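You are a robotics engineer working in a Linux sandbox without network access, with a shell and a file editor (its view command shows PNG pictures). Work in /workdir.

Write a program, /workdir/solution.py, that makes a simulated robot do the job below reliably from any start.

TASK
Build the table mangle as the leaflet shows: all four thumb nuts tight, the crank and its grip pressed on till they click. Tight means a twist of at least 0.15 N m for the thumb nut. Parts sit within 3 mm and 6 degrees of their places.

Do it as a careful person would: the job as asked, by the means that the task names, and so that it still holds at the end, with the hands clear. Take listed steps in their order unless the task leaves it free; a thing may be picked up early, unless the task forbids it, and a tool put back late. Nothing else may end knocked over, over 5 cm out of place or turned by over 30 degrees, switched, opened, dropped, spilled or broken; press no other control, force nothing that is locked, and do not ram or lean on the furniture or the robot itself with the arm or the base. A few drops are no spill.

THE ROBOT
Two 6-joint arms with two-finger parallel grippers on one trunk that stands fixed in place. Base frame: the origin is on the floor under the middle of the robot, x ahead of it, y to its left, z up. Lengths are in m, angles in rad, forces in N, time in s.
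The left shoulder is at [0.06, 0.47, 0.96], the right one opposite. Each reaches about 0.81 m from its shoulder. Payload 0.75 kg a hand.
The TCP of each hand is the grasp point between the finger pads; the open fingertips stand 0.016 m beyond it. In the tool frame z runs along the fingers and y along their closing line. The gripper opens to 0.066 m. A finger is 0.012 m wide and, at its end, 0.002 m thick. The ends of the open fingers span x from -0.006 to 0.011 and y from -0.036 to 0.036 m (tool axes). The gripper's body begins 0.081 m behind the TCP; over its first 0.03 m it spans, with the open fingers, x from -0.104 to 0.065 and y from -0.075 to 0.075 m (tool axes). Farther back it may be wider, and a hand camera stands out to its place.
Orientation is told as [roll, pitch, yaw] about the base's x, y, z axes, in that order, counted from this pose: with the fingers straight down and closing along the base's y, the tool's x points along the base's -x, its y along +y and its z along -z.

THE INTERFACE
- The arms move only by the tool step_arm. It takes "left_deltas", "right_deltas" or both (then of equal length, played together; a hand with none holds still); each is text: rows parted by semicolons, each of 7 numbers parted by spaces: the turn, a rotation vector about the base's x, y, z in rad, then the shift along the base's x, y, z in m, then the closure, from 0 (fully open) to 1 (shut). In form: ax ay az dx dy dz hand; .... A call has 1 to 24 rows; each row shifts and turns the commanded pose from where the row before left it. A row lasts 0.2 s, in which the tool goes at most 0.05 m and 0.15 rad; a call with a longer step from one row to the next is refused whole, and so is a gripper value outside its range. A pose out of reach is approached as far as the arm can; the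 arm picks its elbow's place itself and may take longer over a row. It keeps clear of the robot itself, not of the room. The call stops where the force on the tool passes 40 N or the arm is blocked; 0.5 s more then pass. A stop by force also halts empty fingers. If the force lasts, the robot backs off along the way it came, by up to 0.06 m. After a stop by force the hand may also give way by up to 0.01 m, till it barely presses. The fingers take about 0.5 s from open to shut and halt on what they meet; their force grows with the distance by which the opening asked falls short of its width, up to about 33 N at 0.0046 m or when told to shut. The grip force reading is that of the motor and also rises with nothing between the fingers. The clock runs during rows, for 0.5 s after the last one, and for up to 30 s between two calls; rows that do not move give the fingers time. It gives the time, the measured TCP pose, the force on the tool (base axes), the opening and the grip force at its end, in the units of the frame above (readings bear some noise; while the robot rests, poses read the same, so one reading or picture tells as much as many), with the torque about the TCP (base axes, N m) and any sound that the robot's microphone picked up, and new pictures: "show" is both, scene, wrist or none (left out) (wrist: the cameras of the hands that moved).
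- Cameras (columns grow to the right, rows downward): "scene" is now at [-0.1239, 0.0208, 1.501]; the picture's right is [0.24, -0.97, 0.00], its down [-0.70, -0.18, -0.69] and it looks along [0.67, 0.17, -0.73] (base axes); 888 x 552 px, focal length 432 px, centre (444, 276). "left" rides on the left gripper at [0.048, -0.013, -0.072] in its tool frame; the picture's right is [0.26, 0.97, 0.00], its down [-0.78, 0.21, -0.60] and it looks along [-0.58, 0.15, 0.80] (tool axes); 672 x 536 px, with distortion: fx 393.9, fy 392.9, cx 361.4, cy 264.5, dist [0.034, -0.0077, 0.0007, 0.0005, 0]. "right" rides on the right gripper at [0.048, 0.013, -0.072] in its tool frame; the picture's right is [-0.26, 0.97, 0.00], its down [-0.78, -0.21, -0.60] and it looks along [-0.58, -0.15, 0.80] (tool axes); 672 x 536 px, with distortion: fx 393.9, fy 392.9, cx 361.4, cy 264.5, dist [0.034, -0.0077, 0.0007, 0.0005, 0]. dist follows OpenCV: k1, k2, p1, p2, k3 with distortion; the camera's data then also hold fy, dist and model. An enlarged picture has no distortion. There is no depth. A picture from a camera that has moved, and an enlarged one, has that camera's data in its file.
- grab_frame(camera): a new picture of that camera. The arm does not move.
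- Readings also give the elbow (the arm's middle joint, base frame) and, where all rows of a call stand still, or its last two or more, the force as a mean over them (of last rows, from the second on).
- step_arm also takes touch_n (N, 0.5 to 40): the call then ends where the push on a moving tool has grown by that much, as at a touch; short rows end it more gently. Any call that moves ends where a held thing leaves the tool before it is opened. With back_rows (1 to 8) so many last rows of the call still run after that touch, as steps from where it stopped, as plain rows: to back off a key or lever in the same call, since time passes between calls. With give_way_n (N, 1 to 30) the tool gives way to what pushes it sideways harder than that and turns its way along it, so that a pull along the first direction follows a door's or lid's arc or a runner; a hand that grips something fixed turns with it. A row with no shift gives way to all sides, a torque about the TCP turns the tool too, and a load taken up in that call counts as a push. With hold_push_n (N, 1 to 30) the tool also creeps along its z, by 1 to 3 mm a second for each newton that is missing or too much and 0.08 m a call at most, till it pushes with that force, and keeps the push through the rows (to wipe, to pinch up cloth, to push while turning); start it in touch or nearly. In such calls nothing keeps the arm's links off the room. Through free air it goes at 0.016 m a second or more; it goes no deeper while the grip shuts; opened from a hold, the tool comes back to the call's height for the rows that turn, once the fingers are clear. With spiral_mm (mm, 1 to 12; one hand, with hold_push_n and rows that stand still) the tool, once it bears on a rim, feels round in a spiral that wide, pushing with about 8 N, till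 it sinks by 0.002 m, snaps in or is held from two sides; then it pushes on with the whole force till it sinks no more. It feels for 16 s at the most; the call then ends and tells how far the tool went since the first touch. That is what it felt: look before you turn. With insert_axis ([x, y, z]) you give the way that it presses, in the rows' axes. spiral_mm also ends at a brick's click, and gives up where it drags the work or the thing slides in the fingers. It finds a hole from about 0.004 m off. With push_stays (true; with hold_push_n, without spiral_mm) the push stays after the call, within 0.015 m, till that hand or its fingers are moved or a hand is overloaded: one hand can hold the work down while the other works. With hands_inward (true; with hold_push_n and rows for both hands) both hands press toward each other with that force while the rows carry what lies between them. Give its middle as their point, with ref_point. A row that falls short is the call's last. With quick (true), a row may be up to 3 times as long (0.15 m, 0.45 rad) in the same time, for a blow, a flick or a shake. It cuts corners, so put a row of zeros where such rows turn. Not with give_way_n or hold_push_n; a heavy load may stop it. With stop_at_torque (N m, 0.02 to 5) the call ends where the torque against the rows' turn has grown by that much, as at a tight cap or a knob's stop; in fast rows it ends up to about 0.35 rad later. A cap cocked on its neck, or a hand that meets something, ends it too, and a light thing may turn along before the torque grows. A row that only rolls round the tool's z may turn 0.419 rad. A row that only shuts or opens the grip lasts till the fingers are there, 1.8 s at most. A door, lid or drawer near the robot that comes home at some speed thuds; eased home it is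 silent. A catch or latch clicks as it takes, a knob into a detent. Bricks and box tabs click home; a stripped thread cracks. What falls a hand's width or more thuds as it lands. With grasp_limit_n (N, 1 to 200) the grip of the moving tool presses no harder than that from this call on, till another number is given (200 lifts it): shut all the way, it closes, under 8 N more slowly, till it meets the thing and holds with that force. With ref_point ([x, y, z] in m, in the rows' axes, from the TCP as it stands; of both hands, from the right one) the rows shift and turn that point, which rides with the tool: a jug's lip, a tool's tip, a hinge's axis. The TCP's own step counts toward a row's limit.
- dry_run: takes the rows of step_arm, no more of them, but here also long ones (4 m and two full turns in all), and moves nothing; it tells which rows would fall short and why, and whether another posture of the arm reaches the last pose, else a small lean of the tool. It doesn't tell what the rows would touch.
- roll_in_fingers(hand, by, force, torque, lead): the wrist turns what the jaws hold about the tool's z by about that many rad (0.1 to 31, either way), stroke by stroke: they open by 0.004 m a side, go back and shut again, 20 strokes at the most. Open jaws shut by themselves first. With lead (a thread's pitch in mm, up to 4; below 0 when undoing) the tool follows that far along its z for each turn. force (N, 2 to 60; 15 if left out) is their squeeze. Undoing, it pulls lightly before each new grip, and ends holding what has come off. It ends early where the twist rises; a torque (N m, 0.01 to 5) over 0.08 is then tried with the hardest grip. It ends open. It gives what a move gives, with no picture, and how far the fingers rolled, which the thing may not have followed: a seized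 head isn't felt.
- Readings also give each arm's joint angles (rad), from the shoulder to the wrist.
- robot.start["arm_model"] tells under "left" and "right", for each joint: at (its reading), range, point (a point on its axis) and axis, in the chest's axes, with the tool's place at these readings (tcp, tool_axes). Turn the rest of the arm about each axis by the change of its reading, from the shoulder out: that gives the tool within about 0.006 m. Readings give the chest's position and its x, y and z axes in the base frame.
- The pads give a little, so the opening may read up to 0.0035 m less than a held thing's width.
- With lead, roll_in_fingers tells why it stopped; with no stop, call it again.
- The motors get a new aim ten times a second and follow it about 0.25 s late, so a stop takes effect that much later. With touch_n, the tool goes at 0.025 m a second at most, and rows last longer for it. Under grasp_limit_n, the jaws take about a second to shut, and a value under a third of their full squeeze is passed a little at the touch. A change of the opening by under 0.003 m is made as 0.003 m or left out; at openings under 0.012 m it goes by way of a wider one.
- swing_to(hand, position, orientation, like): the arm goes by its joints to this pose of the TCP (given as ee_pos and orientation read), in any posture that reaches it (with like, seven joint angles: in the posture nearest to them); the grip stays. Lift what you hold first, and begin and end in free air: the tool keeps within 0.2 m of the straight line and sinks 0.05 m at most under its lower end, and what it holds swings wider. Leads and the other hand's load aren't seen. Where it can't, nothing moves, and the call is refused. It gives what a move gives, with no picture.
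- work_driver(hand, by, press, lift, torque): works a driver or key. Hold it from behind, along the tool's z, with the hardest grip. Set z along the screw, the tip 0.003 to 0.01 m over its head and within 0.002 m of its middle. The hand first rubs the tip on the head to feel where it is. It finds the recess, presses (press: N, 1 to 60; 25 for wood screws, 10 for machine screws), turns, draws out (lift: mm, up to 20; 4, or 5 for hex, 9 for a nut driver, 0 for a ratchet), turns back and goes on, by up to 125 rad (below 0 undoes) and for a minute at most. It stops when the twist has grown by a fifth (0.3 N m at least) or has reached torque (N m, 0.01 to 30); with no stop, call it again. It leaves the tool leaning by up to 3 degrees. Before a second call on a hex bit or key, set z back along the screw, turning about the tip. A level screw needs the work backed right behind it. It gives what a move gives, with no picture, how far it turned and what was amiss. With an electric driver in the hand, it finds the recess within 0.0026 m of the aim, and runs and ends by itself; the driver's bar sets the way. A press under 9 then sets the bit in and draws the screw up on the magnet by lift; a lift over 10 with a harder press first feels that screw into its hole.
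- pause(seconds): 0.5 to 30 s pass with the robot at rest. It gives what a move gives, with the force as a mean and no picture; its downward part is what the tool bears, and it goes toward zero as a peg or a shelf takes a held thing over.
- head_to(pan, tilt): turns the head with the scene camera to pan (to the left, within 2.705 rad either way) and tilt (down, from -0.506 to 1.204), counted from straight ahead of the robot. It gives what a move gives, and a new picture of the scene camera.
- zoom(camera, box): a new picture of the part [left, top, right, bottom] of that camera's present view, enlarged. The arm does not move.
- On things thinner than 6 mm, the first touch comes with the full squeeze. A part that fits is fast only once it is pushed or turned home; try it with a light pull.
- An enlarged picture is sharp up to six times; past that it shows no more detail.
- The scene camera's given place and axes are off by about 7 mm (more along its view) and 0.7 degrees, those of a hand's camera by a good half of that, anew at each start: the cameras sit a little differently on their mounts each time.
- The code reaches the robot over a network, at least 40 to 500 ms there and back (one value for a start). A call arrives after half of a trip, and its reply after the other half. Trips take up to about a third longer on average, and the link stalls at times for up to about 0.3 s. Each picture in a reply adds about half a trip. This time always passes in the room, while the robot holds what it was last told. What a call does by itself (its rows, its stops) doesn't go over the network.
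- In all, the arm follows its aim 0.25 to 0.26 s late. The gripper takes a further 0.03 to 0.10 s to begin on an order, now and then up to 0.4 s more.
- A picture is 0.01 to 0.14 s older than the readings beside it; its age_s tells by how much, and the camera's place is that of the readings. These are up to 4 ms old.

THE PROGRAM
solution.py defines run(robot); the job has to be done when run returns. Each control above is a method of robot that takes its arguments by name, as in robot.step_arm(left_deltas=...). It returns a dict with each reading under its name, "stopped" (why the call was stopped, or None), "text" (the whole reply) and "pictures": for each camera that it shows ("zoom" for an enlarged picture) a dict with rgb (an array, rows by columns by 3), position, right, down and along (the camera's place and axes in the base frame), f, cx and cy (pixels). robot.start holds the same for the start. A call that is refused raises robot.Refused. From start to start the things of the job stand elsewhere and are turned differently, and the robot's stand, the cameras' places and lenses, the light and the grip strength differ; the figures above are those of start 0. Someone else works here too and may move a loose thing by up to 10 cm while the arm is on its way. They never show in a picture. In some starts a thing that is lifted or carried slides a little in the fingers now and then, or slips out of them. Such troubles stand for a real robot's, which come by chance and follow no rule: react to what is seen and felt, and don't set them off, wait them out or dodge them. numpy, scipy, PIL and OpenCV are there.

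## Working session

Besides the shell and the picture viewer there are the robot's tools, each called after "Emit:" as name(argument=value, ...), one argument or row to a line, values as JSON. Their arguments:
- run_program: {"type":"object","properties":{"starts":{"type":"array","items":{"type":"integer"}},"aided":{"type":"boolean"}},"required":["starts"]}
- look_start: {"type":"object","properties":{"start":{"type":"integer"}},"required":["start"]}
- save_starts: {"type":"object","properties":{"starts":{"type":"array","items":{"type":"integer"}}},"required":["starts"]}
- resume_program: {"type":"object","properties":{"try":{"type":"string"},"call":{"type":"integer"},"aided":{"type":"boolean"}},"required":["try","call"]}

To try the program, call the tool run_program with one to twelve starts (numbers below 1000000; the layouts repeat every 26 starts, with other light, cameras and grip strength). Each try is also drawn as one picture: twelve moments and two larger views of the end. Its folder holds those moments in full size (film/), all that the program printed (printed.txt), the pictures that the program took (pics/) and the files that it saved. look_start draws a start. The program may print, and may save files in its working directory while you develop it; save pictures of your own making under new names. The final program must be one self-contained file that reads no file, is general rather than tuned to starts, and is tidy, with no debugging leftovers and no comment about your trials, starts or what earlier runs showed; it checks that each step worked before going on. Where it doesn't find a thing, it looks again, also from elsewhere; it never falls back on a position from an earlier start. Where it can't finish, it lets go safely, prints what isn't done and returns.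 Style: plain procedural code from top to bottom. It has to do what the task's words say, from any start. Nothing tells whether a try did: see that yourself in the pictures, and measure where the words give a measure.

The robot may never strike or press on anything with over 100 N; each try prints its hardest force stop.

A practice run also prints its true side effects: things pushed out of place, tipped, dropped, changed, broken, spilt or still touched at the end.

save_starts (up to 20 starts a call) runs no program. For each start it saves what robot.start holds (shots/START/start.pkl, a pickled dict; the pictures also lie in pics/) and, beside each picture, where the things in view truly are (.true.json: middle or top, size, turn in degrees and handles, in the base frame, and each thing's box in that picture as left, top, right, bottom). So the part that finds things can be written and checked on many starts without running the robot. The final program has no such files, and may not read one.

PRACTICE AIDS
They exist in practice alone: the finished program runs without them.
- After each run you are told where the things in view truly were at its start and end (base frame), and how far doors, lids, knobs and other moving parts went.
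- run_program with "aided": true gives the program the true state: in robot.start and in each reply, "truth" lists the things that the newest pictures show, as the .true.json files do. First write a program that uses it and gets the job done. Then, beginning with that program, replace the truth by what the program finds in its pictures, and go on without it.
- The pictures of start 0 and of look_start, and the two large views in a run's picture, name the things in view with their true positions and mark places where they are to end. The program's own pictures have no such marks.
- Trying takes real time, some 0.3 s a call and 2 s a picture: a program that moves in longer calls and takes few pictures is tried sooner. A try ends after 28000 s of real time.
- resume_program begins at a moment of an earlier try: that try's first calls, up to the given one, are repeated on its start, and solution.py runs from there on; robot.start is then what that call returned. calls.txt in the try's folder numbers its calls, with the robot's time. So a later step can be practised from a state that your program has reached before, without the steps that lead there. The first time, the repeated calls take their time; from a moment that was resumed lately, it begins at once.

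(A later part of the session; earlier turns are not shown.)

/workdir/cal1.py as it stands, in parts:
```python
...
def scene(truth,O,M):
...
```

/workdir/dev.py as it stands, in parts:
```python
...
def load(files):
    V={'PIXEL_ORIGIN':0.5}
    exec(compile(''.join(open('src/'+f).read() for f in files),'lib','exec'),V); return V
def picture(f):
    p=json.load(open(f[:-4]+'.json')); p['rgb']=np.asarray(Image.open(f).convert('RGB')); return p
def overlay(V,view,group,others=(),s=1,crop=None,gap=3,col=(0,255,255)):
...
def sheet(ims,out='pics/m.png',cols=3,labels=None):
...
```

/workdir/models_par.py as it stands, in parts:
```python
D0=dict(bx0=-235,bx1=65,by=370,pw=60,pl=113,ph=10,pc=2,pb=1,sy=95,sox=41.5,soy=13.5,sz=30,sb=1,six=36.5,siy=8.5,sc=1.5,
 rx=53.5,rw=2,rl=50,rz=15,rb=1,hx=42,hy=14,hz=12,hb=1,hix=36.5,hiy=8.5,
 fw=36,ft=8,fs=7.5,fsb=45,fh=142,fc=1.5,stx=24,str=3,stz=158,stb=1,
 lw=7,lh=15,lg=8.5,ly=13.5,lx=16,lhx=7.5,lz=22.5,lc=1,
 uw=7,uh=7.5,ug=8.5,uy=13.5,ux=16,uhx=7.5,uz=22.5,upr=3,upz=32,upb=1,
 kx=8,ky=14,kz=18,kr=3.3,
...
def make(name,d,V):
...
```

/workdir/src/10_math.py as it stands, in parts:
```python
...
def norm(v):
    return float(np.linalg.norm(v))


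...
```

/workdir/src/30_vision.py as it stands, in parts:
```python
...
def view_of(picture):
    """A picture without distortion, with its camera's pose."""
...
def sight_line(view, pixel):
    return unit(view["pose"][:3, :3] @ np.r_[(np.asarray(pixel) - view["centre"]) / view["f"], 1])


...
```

View /workdir/pics/m.png

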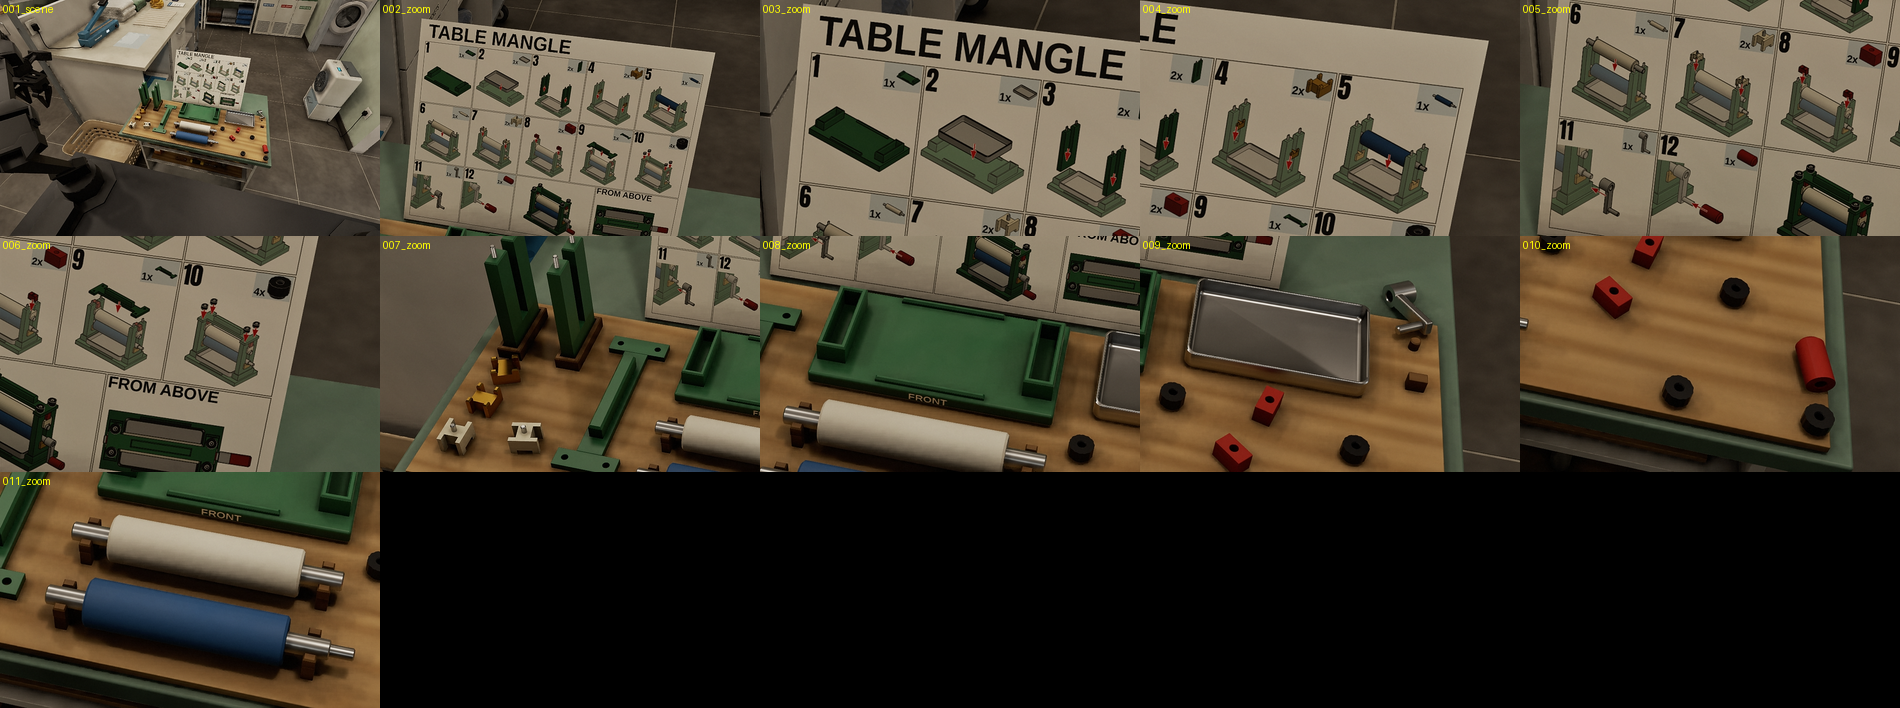

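```bash
cd /workdir; cat > ov1.py <<'E'
from cal1 import *
M={n:make(n,D0,V) for n in names}
W=scene(json.load(open('shots/1/pics/000_scene.true.json'))['things'],np.array([.463,.15,.75]),M)
C=pickle.load(open('cal1.pkl','rb'))
ims=[];lab=[]
for n in sys.argv[1:]:
    f=glob.glob('runs/006_start1/pics/%03d_*.png'%int(n))[0]; v=view_of(picture(f)); v['pose']=C[f][0]
    ims.append(overlay(V,v,W,s=660,gap=4)); lab.append(n)
sheet(ims,labels=lab)
E
python3 ov1.py 5 8 12 16 19 23
```

```text
(no output)
```

View /workdir/pics/m.png

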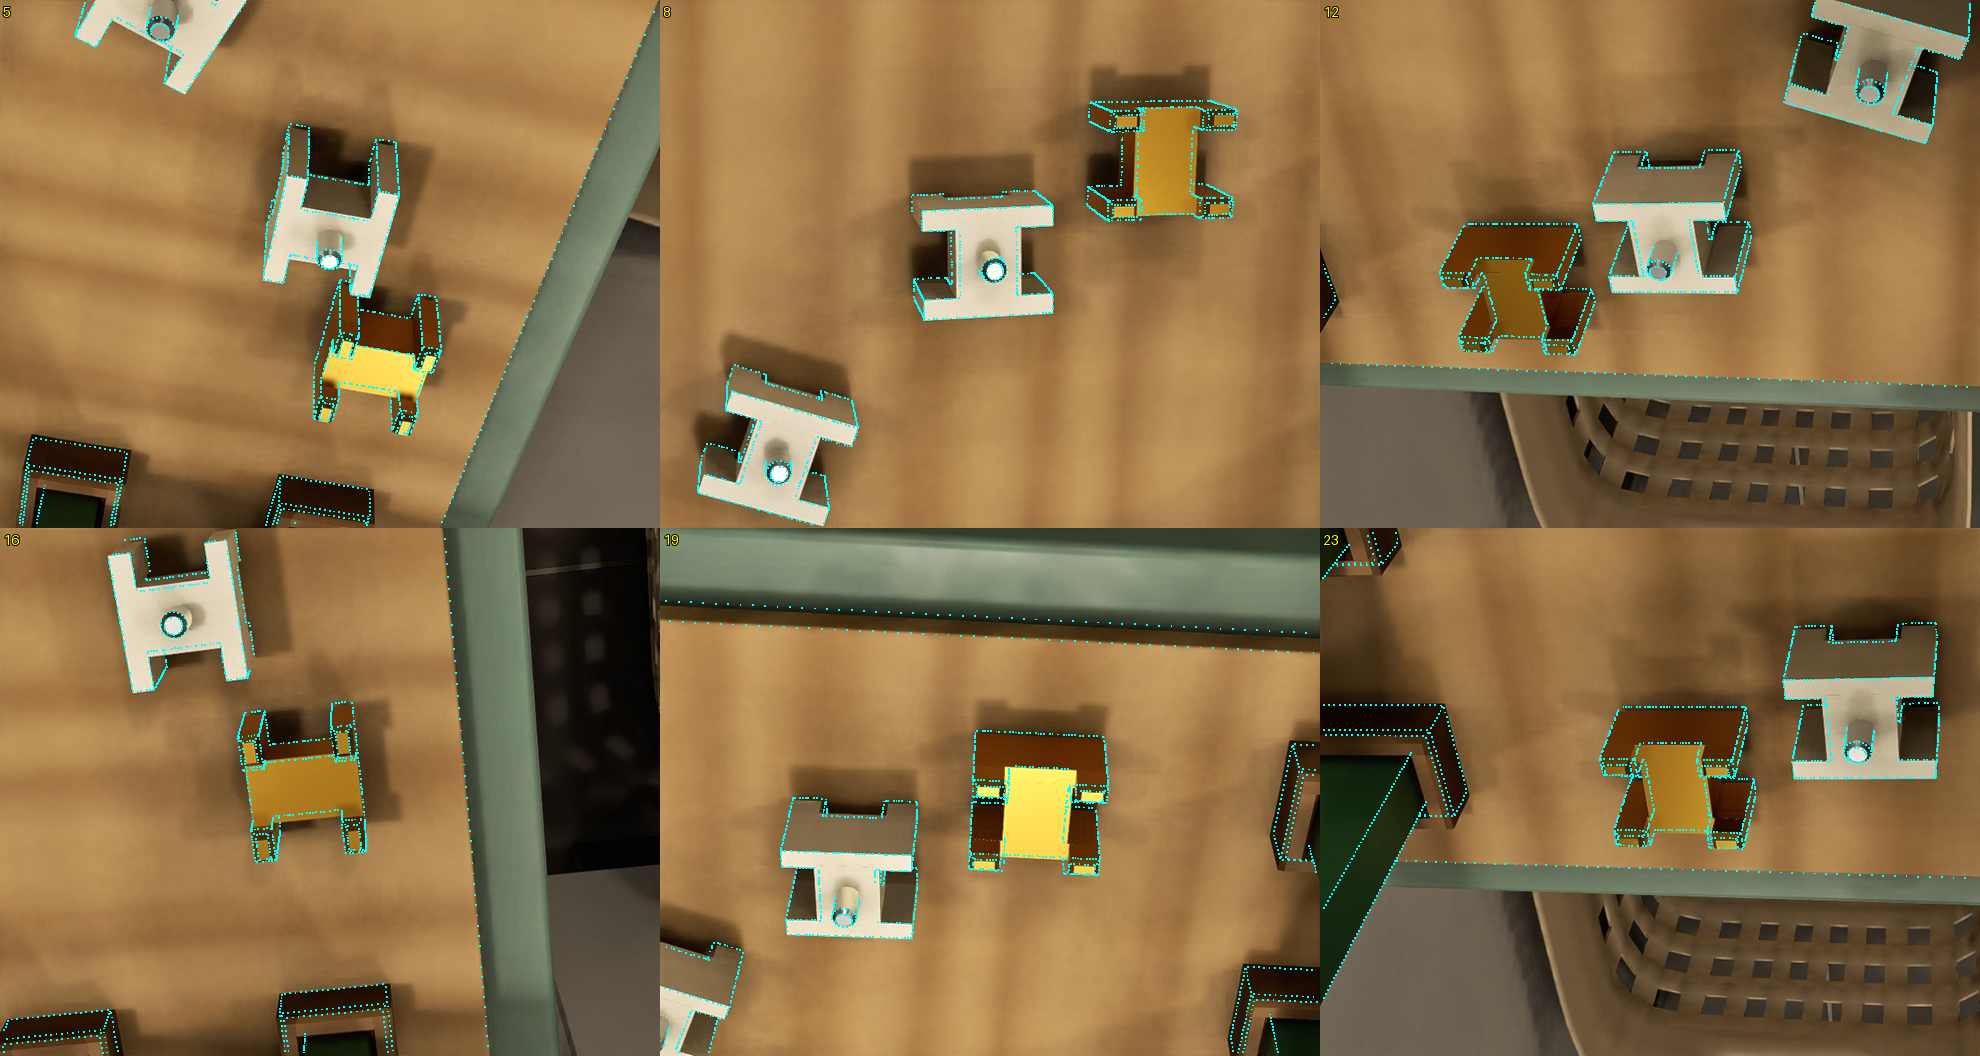

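```bash
cd /workdir; python3 ov1.py 26 29 32 34 37 41 44 48 51; cp pics/m.png pics/m1.png; python3 ov1.py 86 89 92 96 100 103 106 108 112
```

```text
(no output)
```

View /workdir/pics/m1.png

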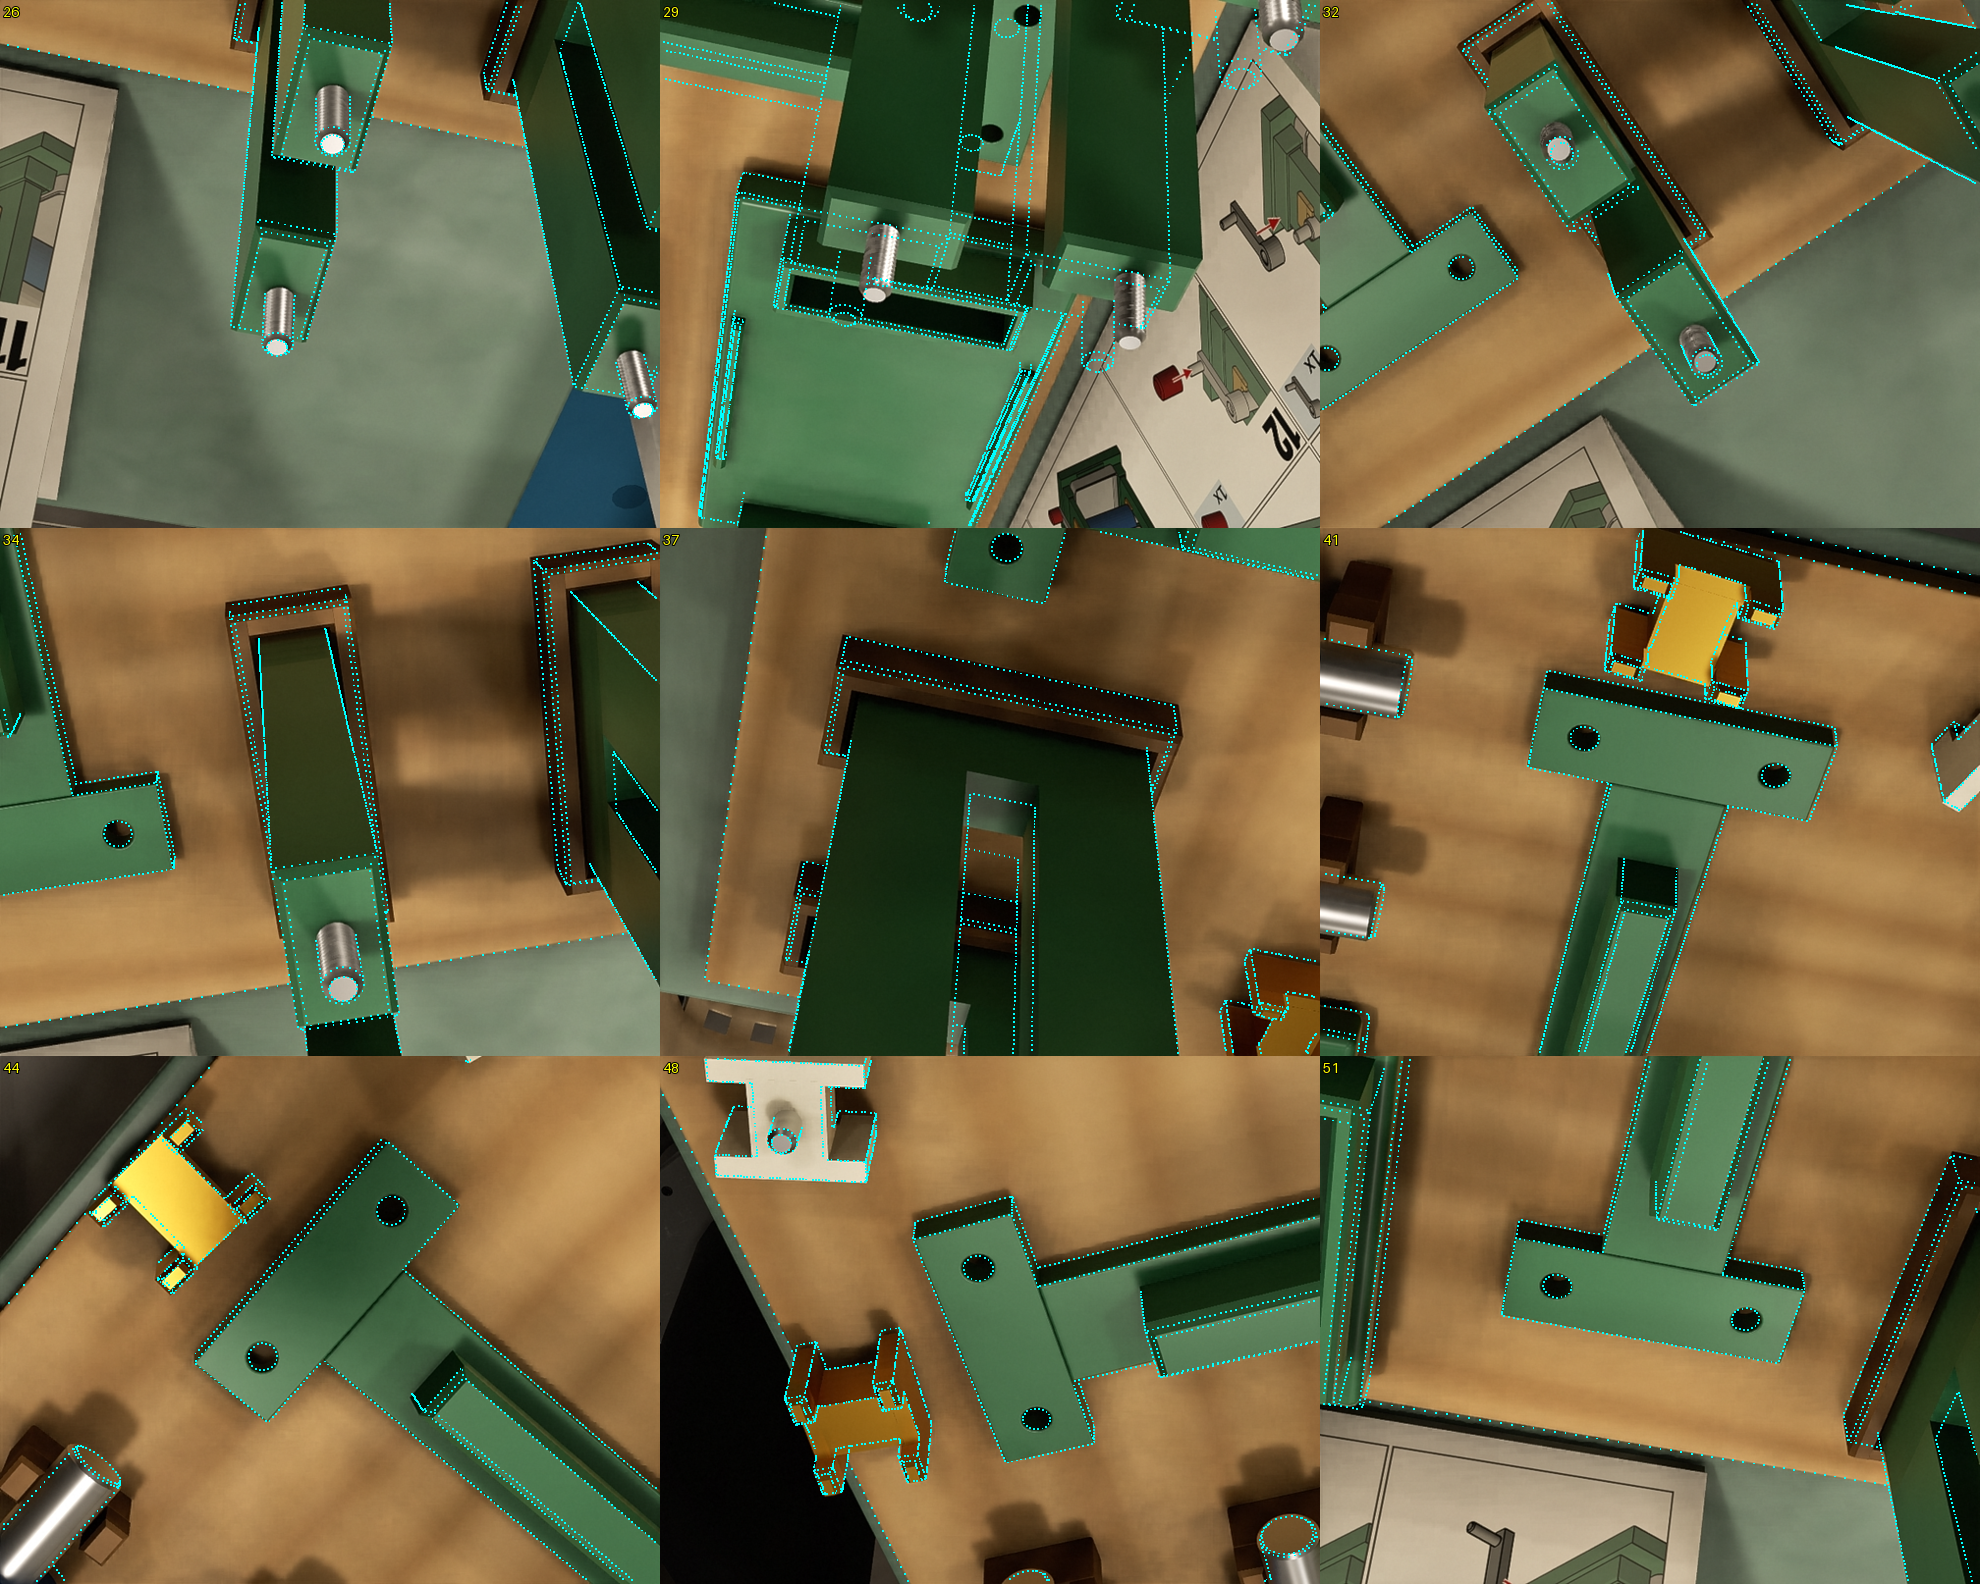

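View /workdir/pics/m.png

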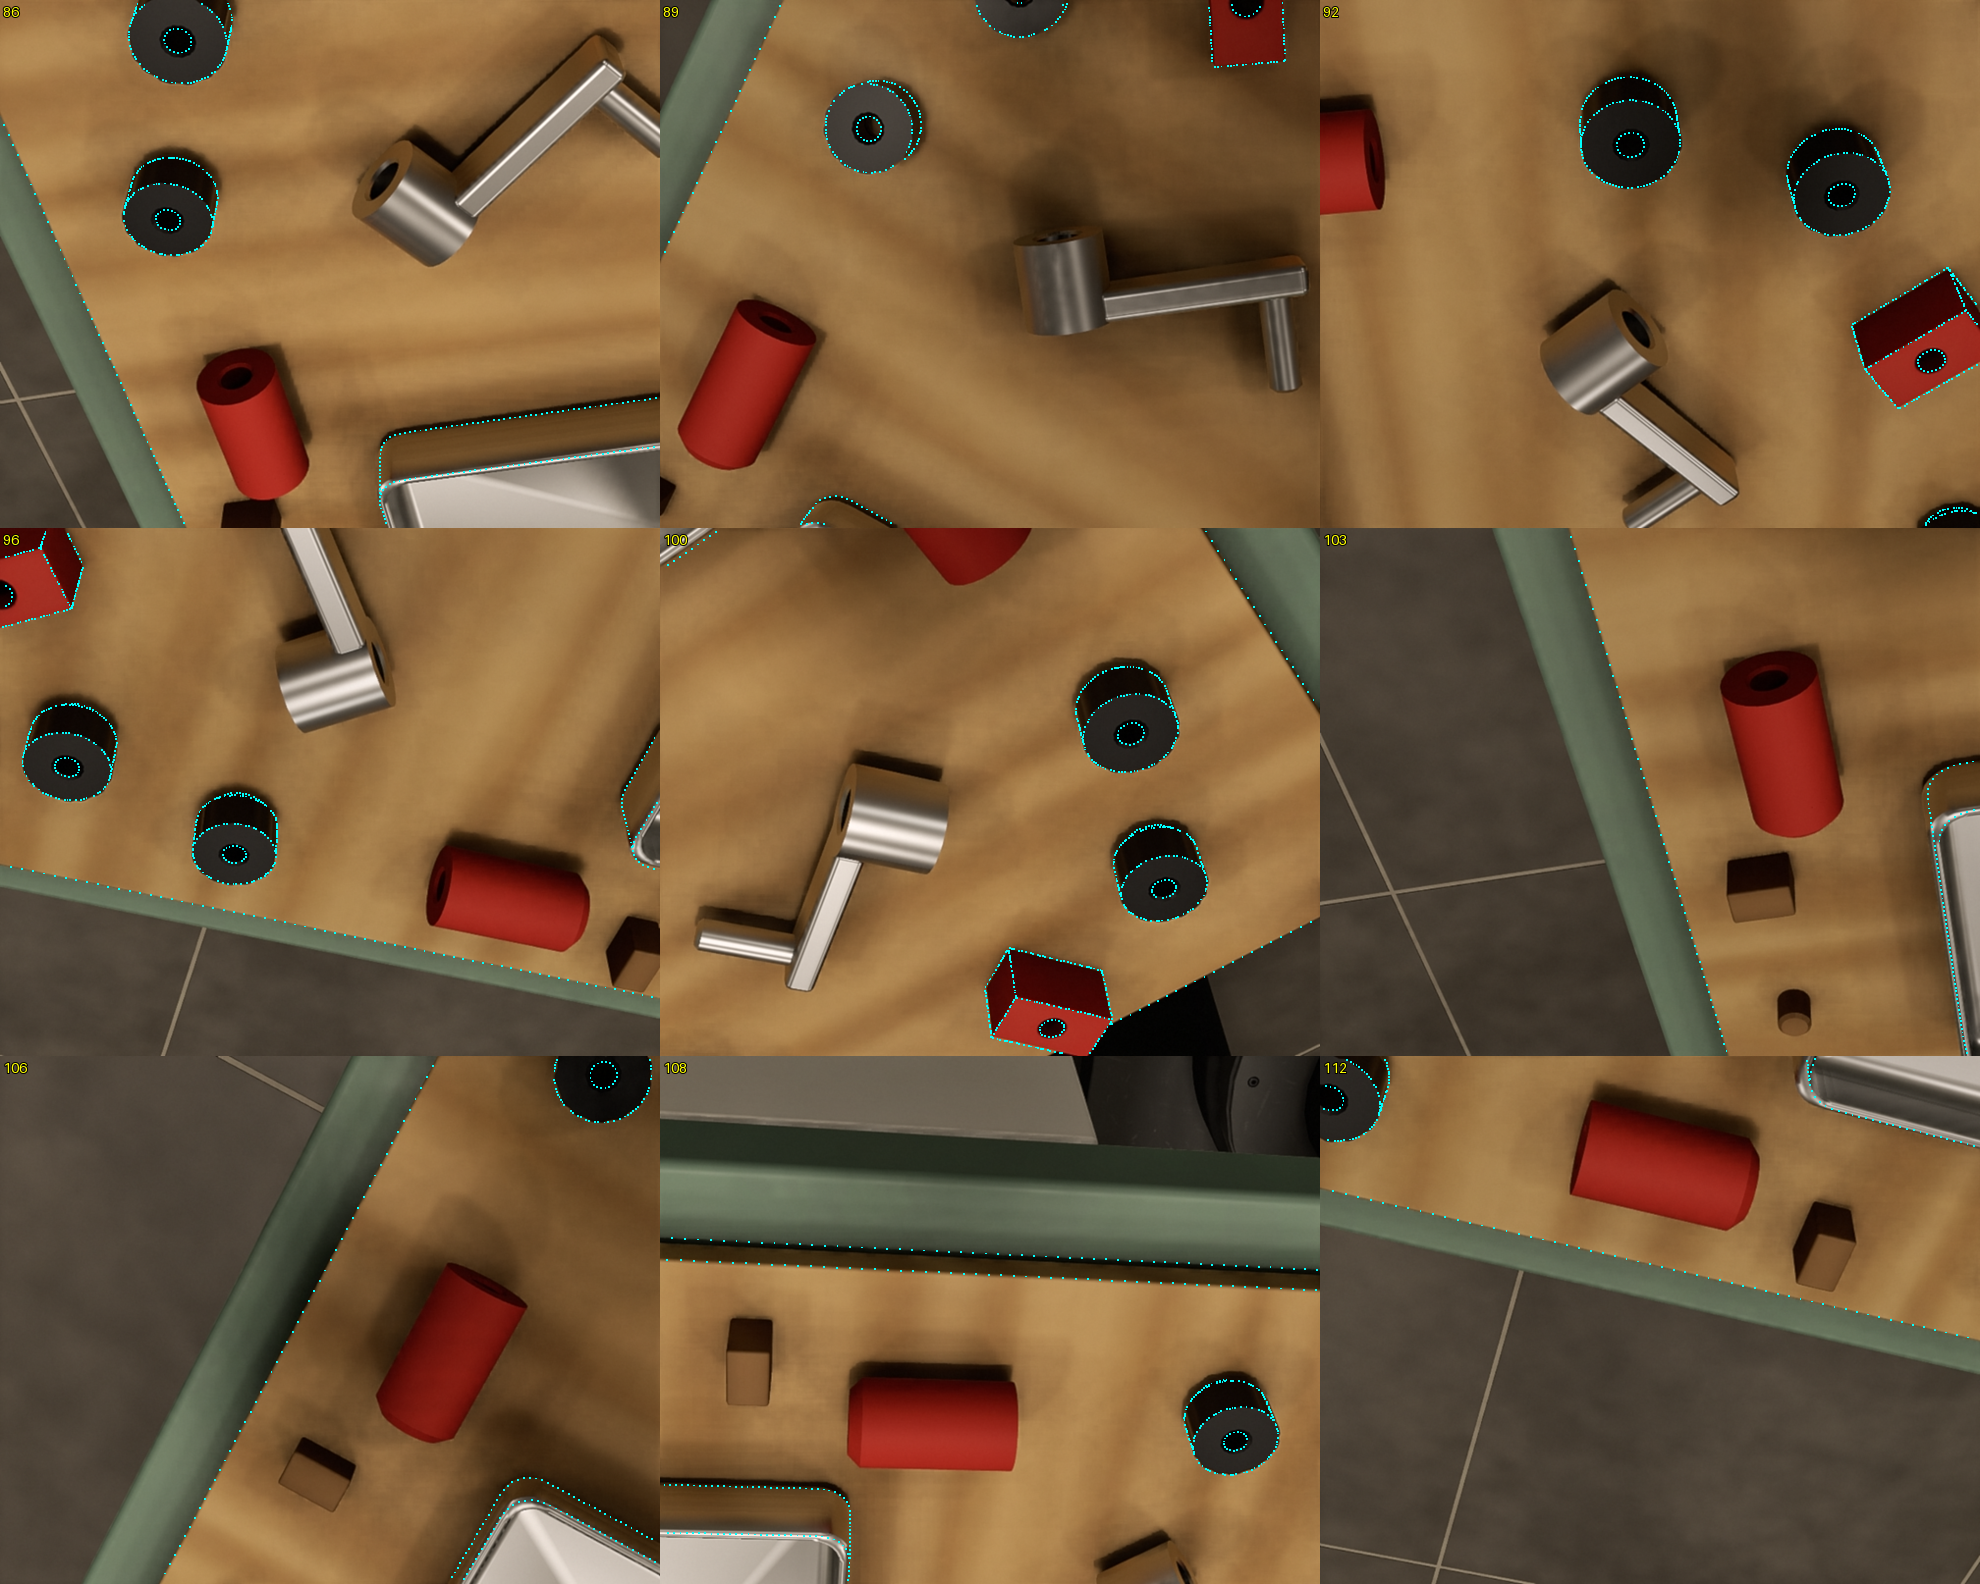

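```bash
cd /workdir; cat > t1.py <<'E'
from cal1 import *
C=pickle.load(open('cal1.pkl','rb')); O=np.array([.463,.15,.75])
def vw(n):
    f=glob.glob('runs/006_start1/pics/%03d_*.png'%int(n))[0]; v=view_of(picture(f)); v['pose']=C[f][0]; return v
off={86:(0,0),89:(660,0),92:(1320,0),96:(0,528),100:(660,528),103:(1320,528),106:(0,1056),108:(660,1056),112:(1320,1056),26:(0,0),34:(0,528),37:(660,528),41:(1320,528),51:(1320,1056),44:(0,1056),48:(660,1056)}
def tri(*obs):
    A=np.zeros((3,3));b=np.zeros(3);L=[]
    for n,u,v in obs:
        w=vw(n); d=sight_line(w,(np.array([u,v])-off[n])*672/660); P=np.eye(3)-np.outer(d,d); A+=P; b+=P@w['pose'][:3,3]; L.append((P,w['pose'][:3,3]))
    p=np.linalg.solve(A,b); return (p-O)*1000, [round(1000*norm(P@(p-e)),1) for P,e in L]
def onz(n,u,v,z):
    w=vw(n); d=sight_line(w,(np.array([u,v])-off[n])*672/660); e=w['pose'][:3,3]; return (e+d*(.75+z/1000-e[2])/d[2]-O)*1000
print('hub inner',tri((86,384,181),(89,1059,236),(92,1636,329)))
print('hub outer',tri((96,378,661),(100,846,808)))
print('pin tip',tri((89,1287,389),(100,699,942),(92,1630,521)))
print('arm end',tri((86,614,68),(89,1306,277),(92,1729,497),(100,799,990)))
print('grip hole',tri((86,236,378),(89,776,323),(96,439,886),(103,1770,679)))
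print('grip end',onz(108,848,1425,9),onz(108,1016,1425,9),onz(112,1750,1196,9))
print('block',[onz(108,u,v,14) for u,v in((727,1352),(772,1352),(727,1404),(770,1405))], tri((103,1794,1023),(103,1794,1023),(108,750,1378)))
print('slot', onz(37,967,772,45),onz(37,1038,785,45), [onz(37,1002,778,z) for z in (36,38,40,42)])
E
python3 t1.py;  python3 ov1.py 54 56 60 63 65 68 70 73 75 78 114 121
```

```text
hub inner (array([-137.05, -281.28,   10.94]), [0.3, 0.4, 0.2])
hub outer (array([-120.22, -268.98,    9.86]), [0.1, 0.1])
pin tip (array([-131.18, -214.63,    8.93]), [0.6, 0.8, 1.1])
arm end (array([-157.61, -225.32,   13.08]), [0.3, 0.4, 0.5, 0.3])
grip hole (array([ -82.73, -333.91,   10.53]), [0.7, 0.7, 0.2, 1.2])
grip end [ -43.07 -330.43    9.  ] [ -84.58 -332.16    9.  ] [ -44.37 -337.26    9.  ]
block [array([ -14.29, -354.28,   14.  ]), array([ -24.53, -354.77,   14.  ]), array([ -14.24, -339.34,   14.  ]), array([ -24.29, -339.48,   14.  ])] (array([ -12.56, -349.48,   38.16]), [7.3, 7.3, 14.7])
slot [  9.34 241.49  45.  ] [ -6.91 241.12  45.  ] [array([  0.08, 247.77,  36.  ]), array([  0.37, 246.31,  38.  ]), array([  0.66, 244.85,  40.  ]), array([  0.95, 243.39,  42.  ])]
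```

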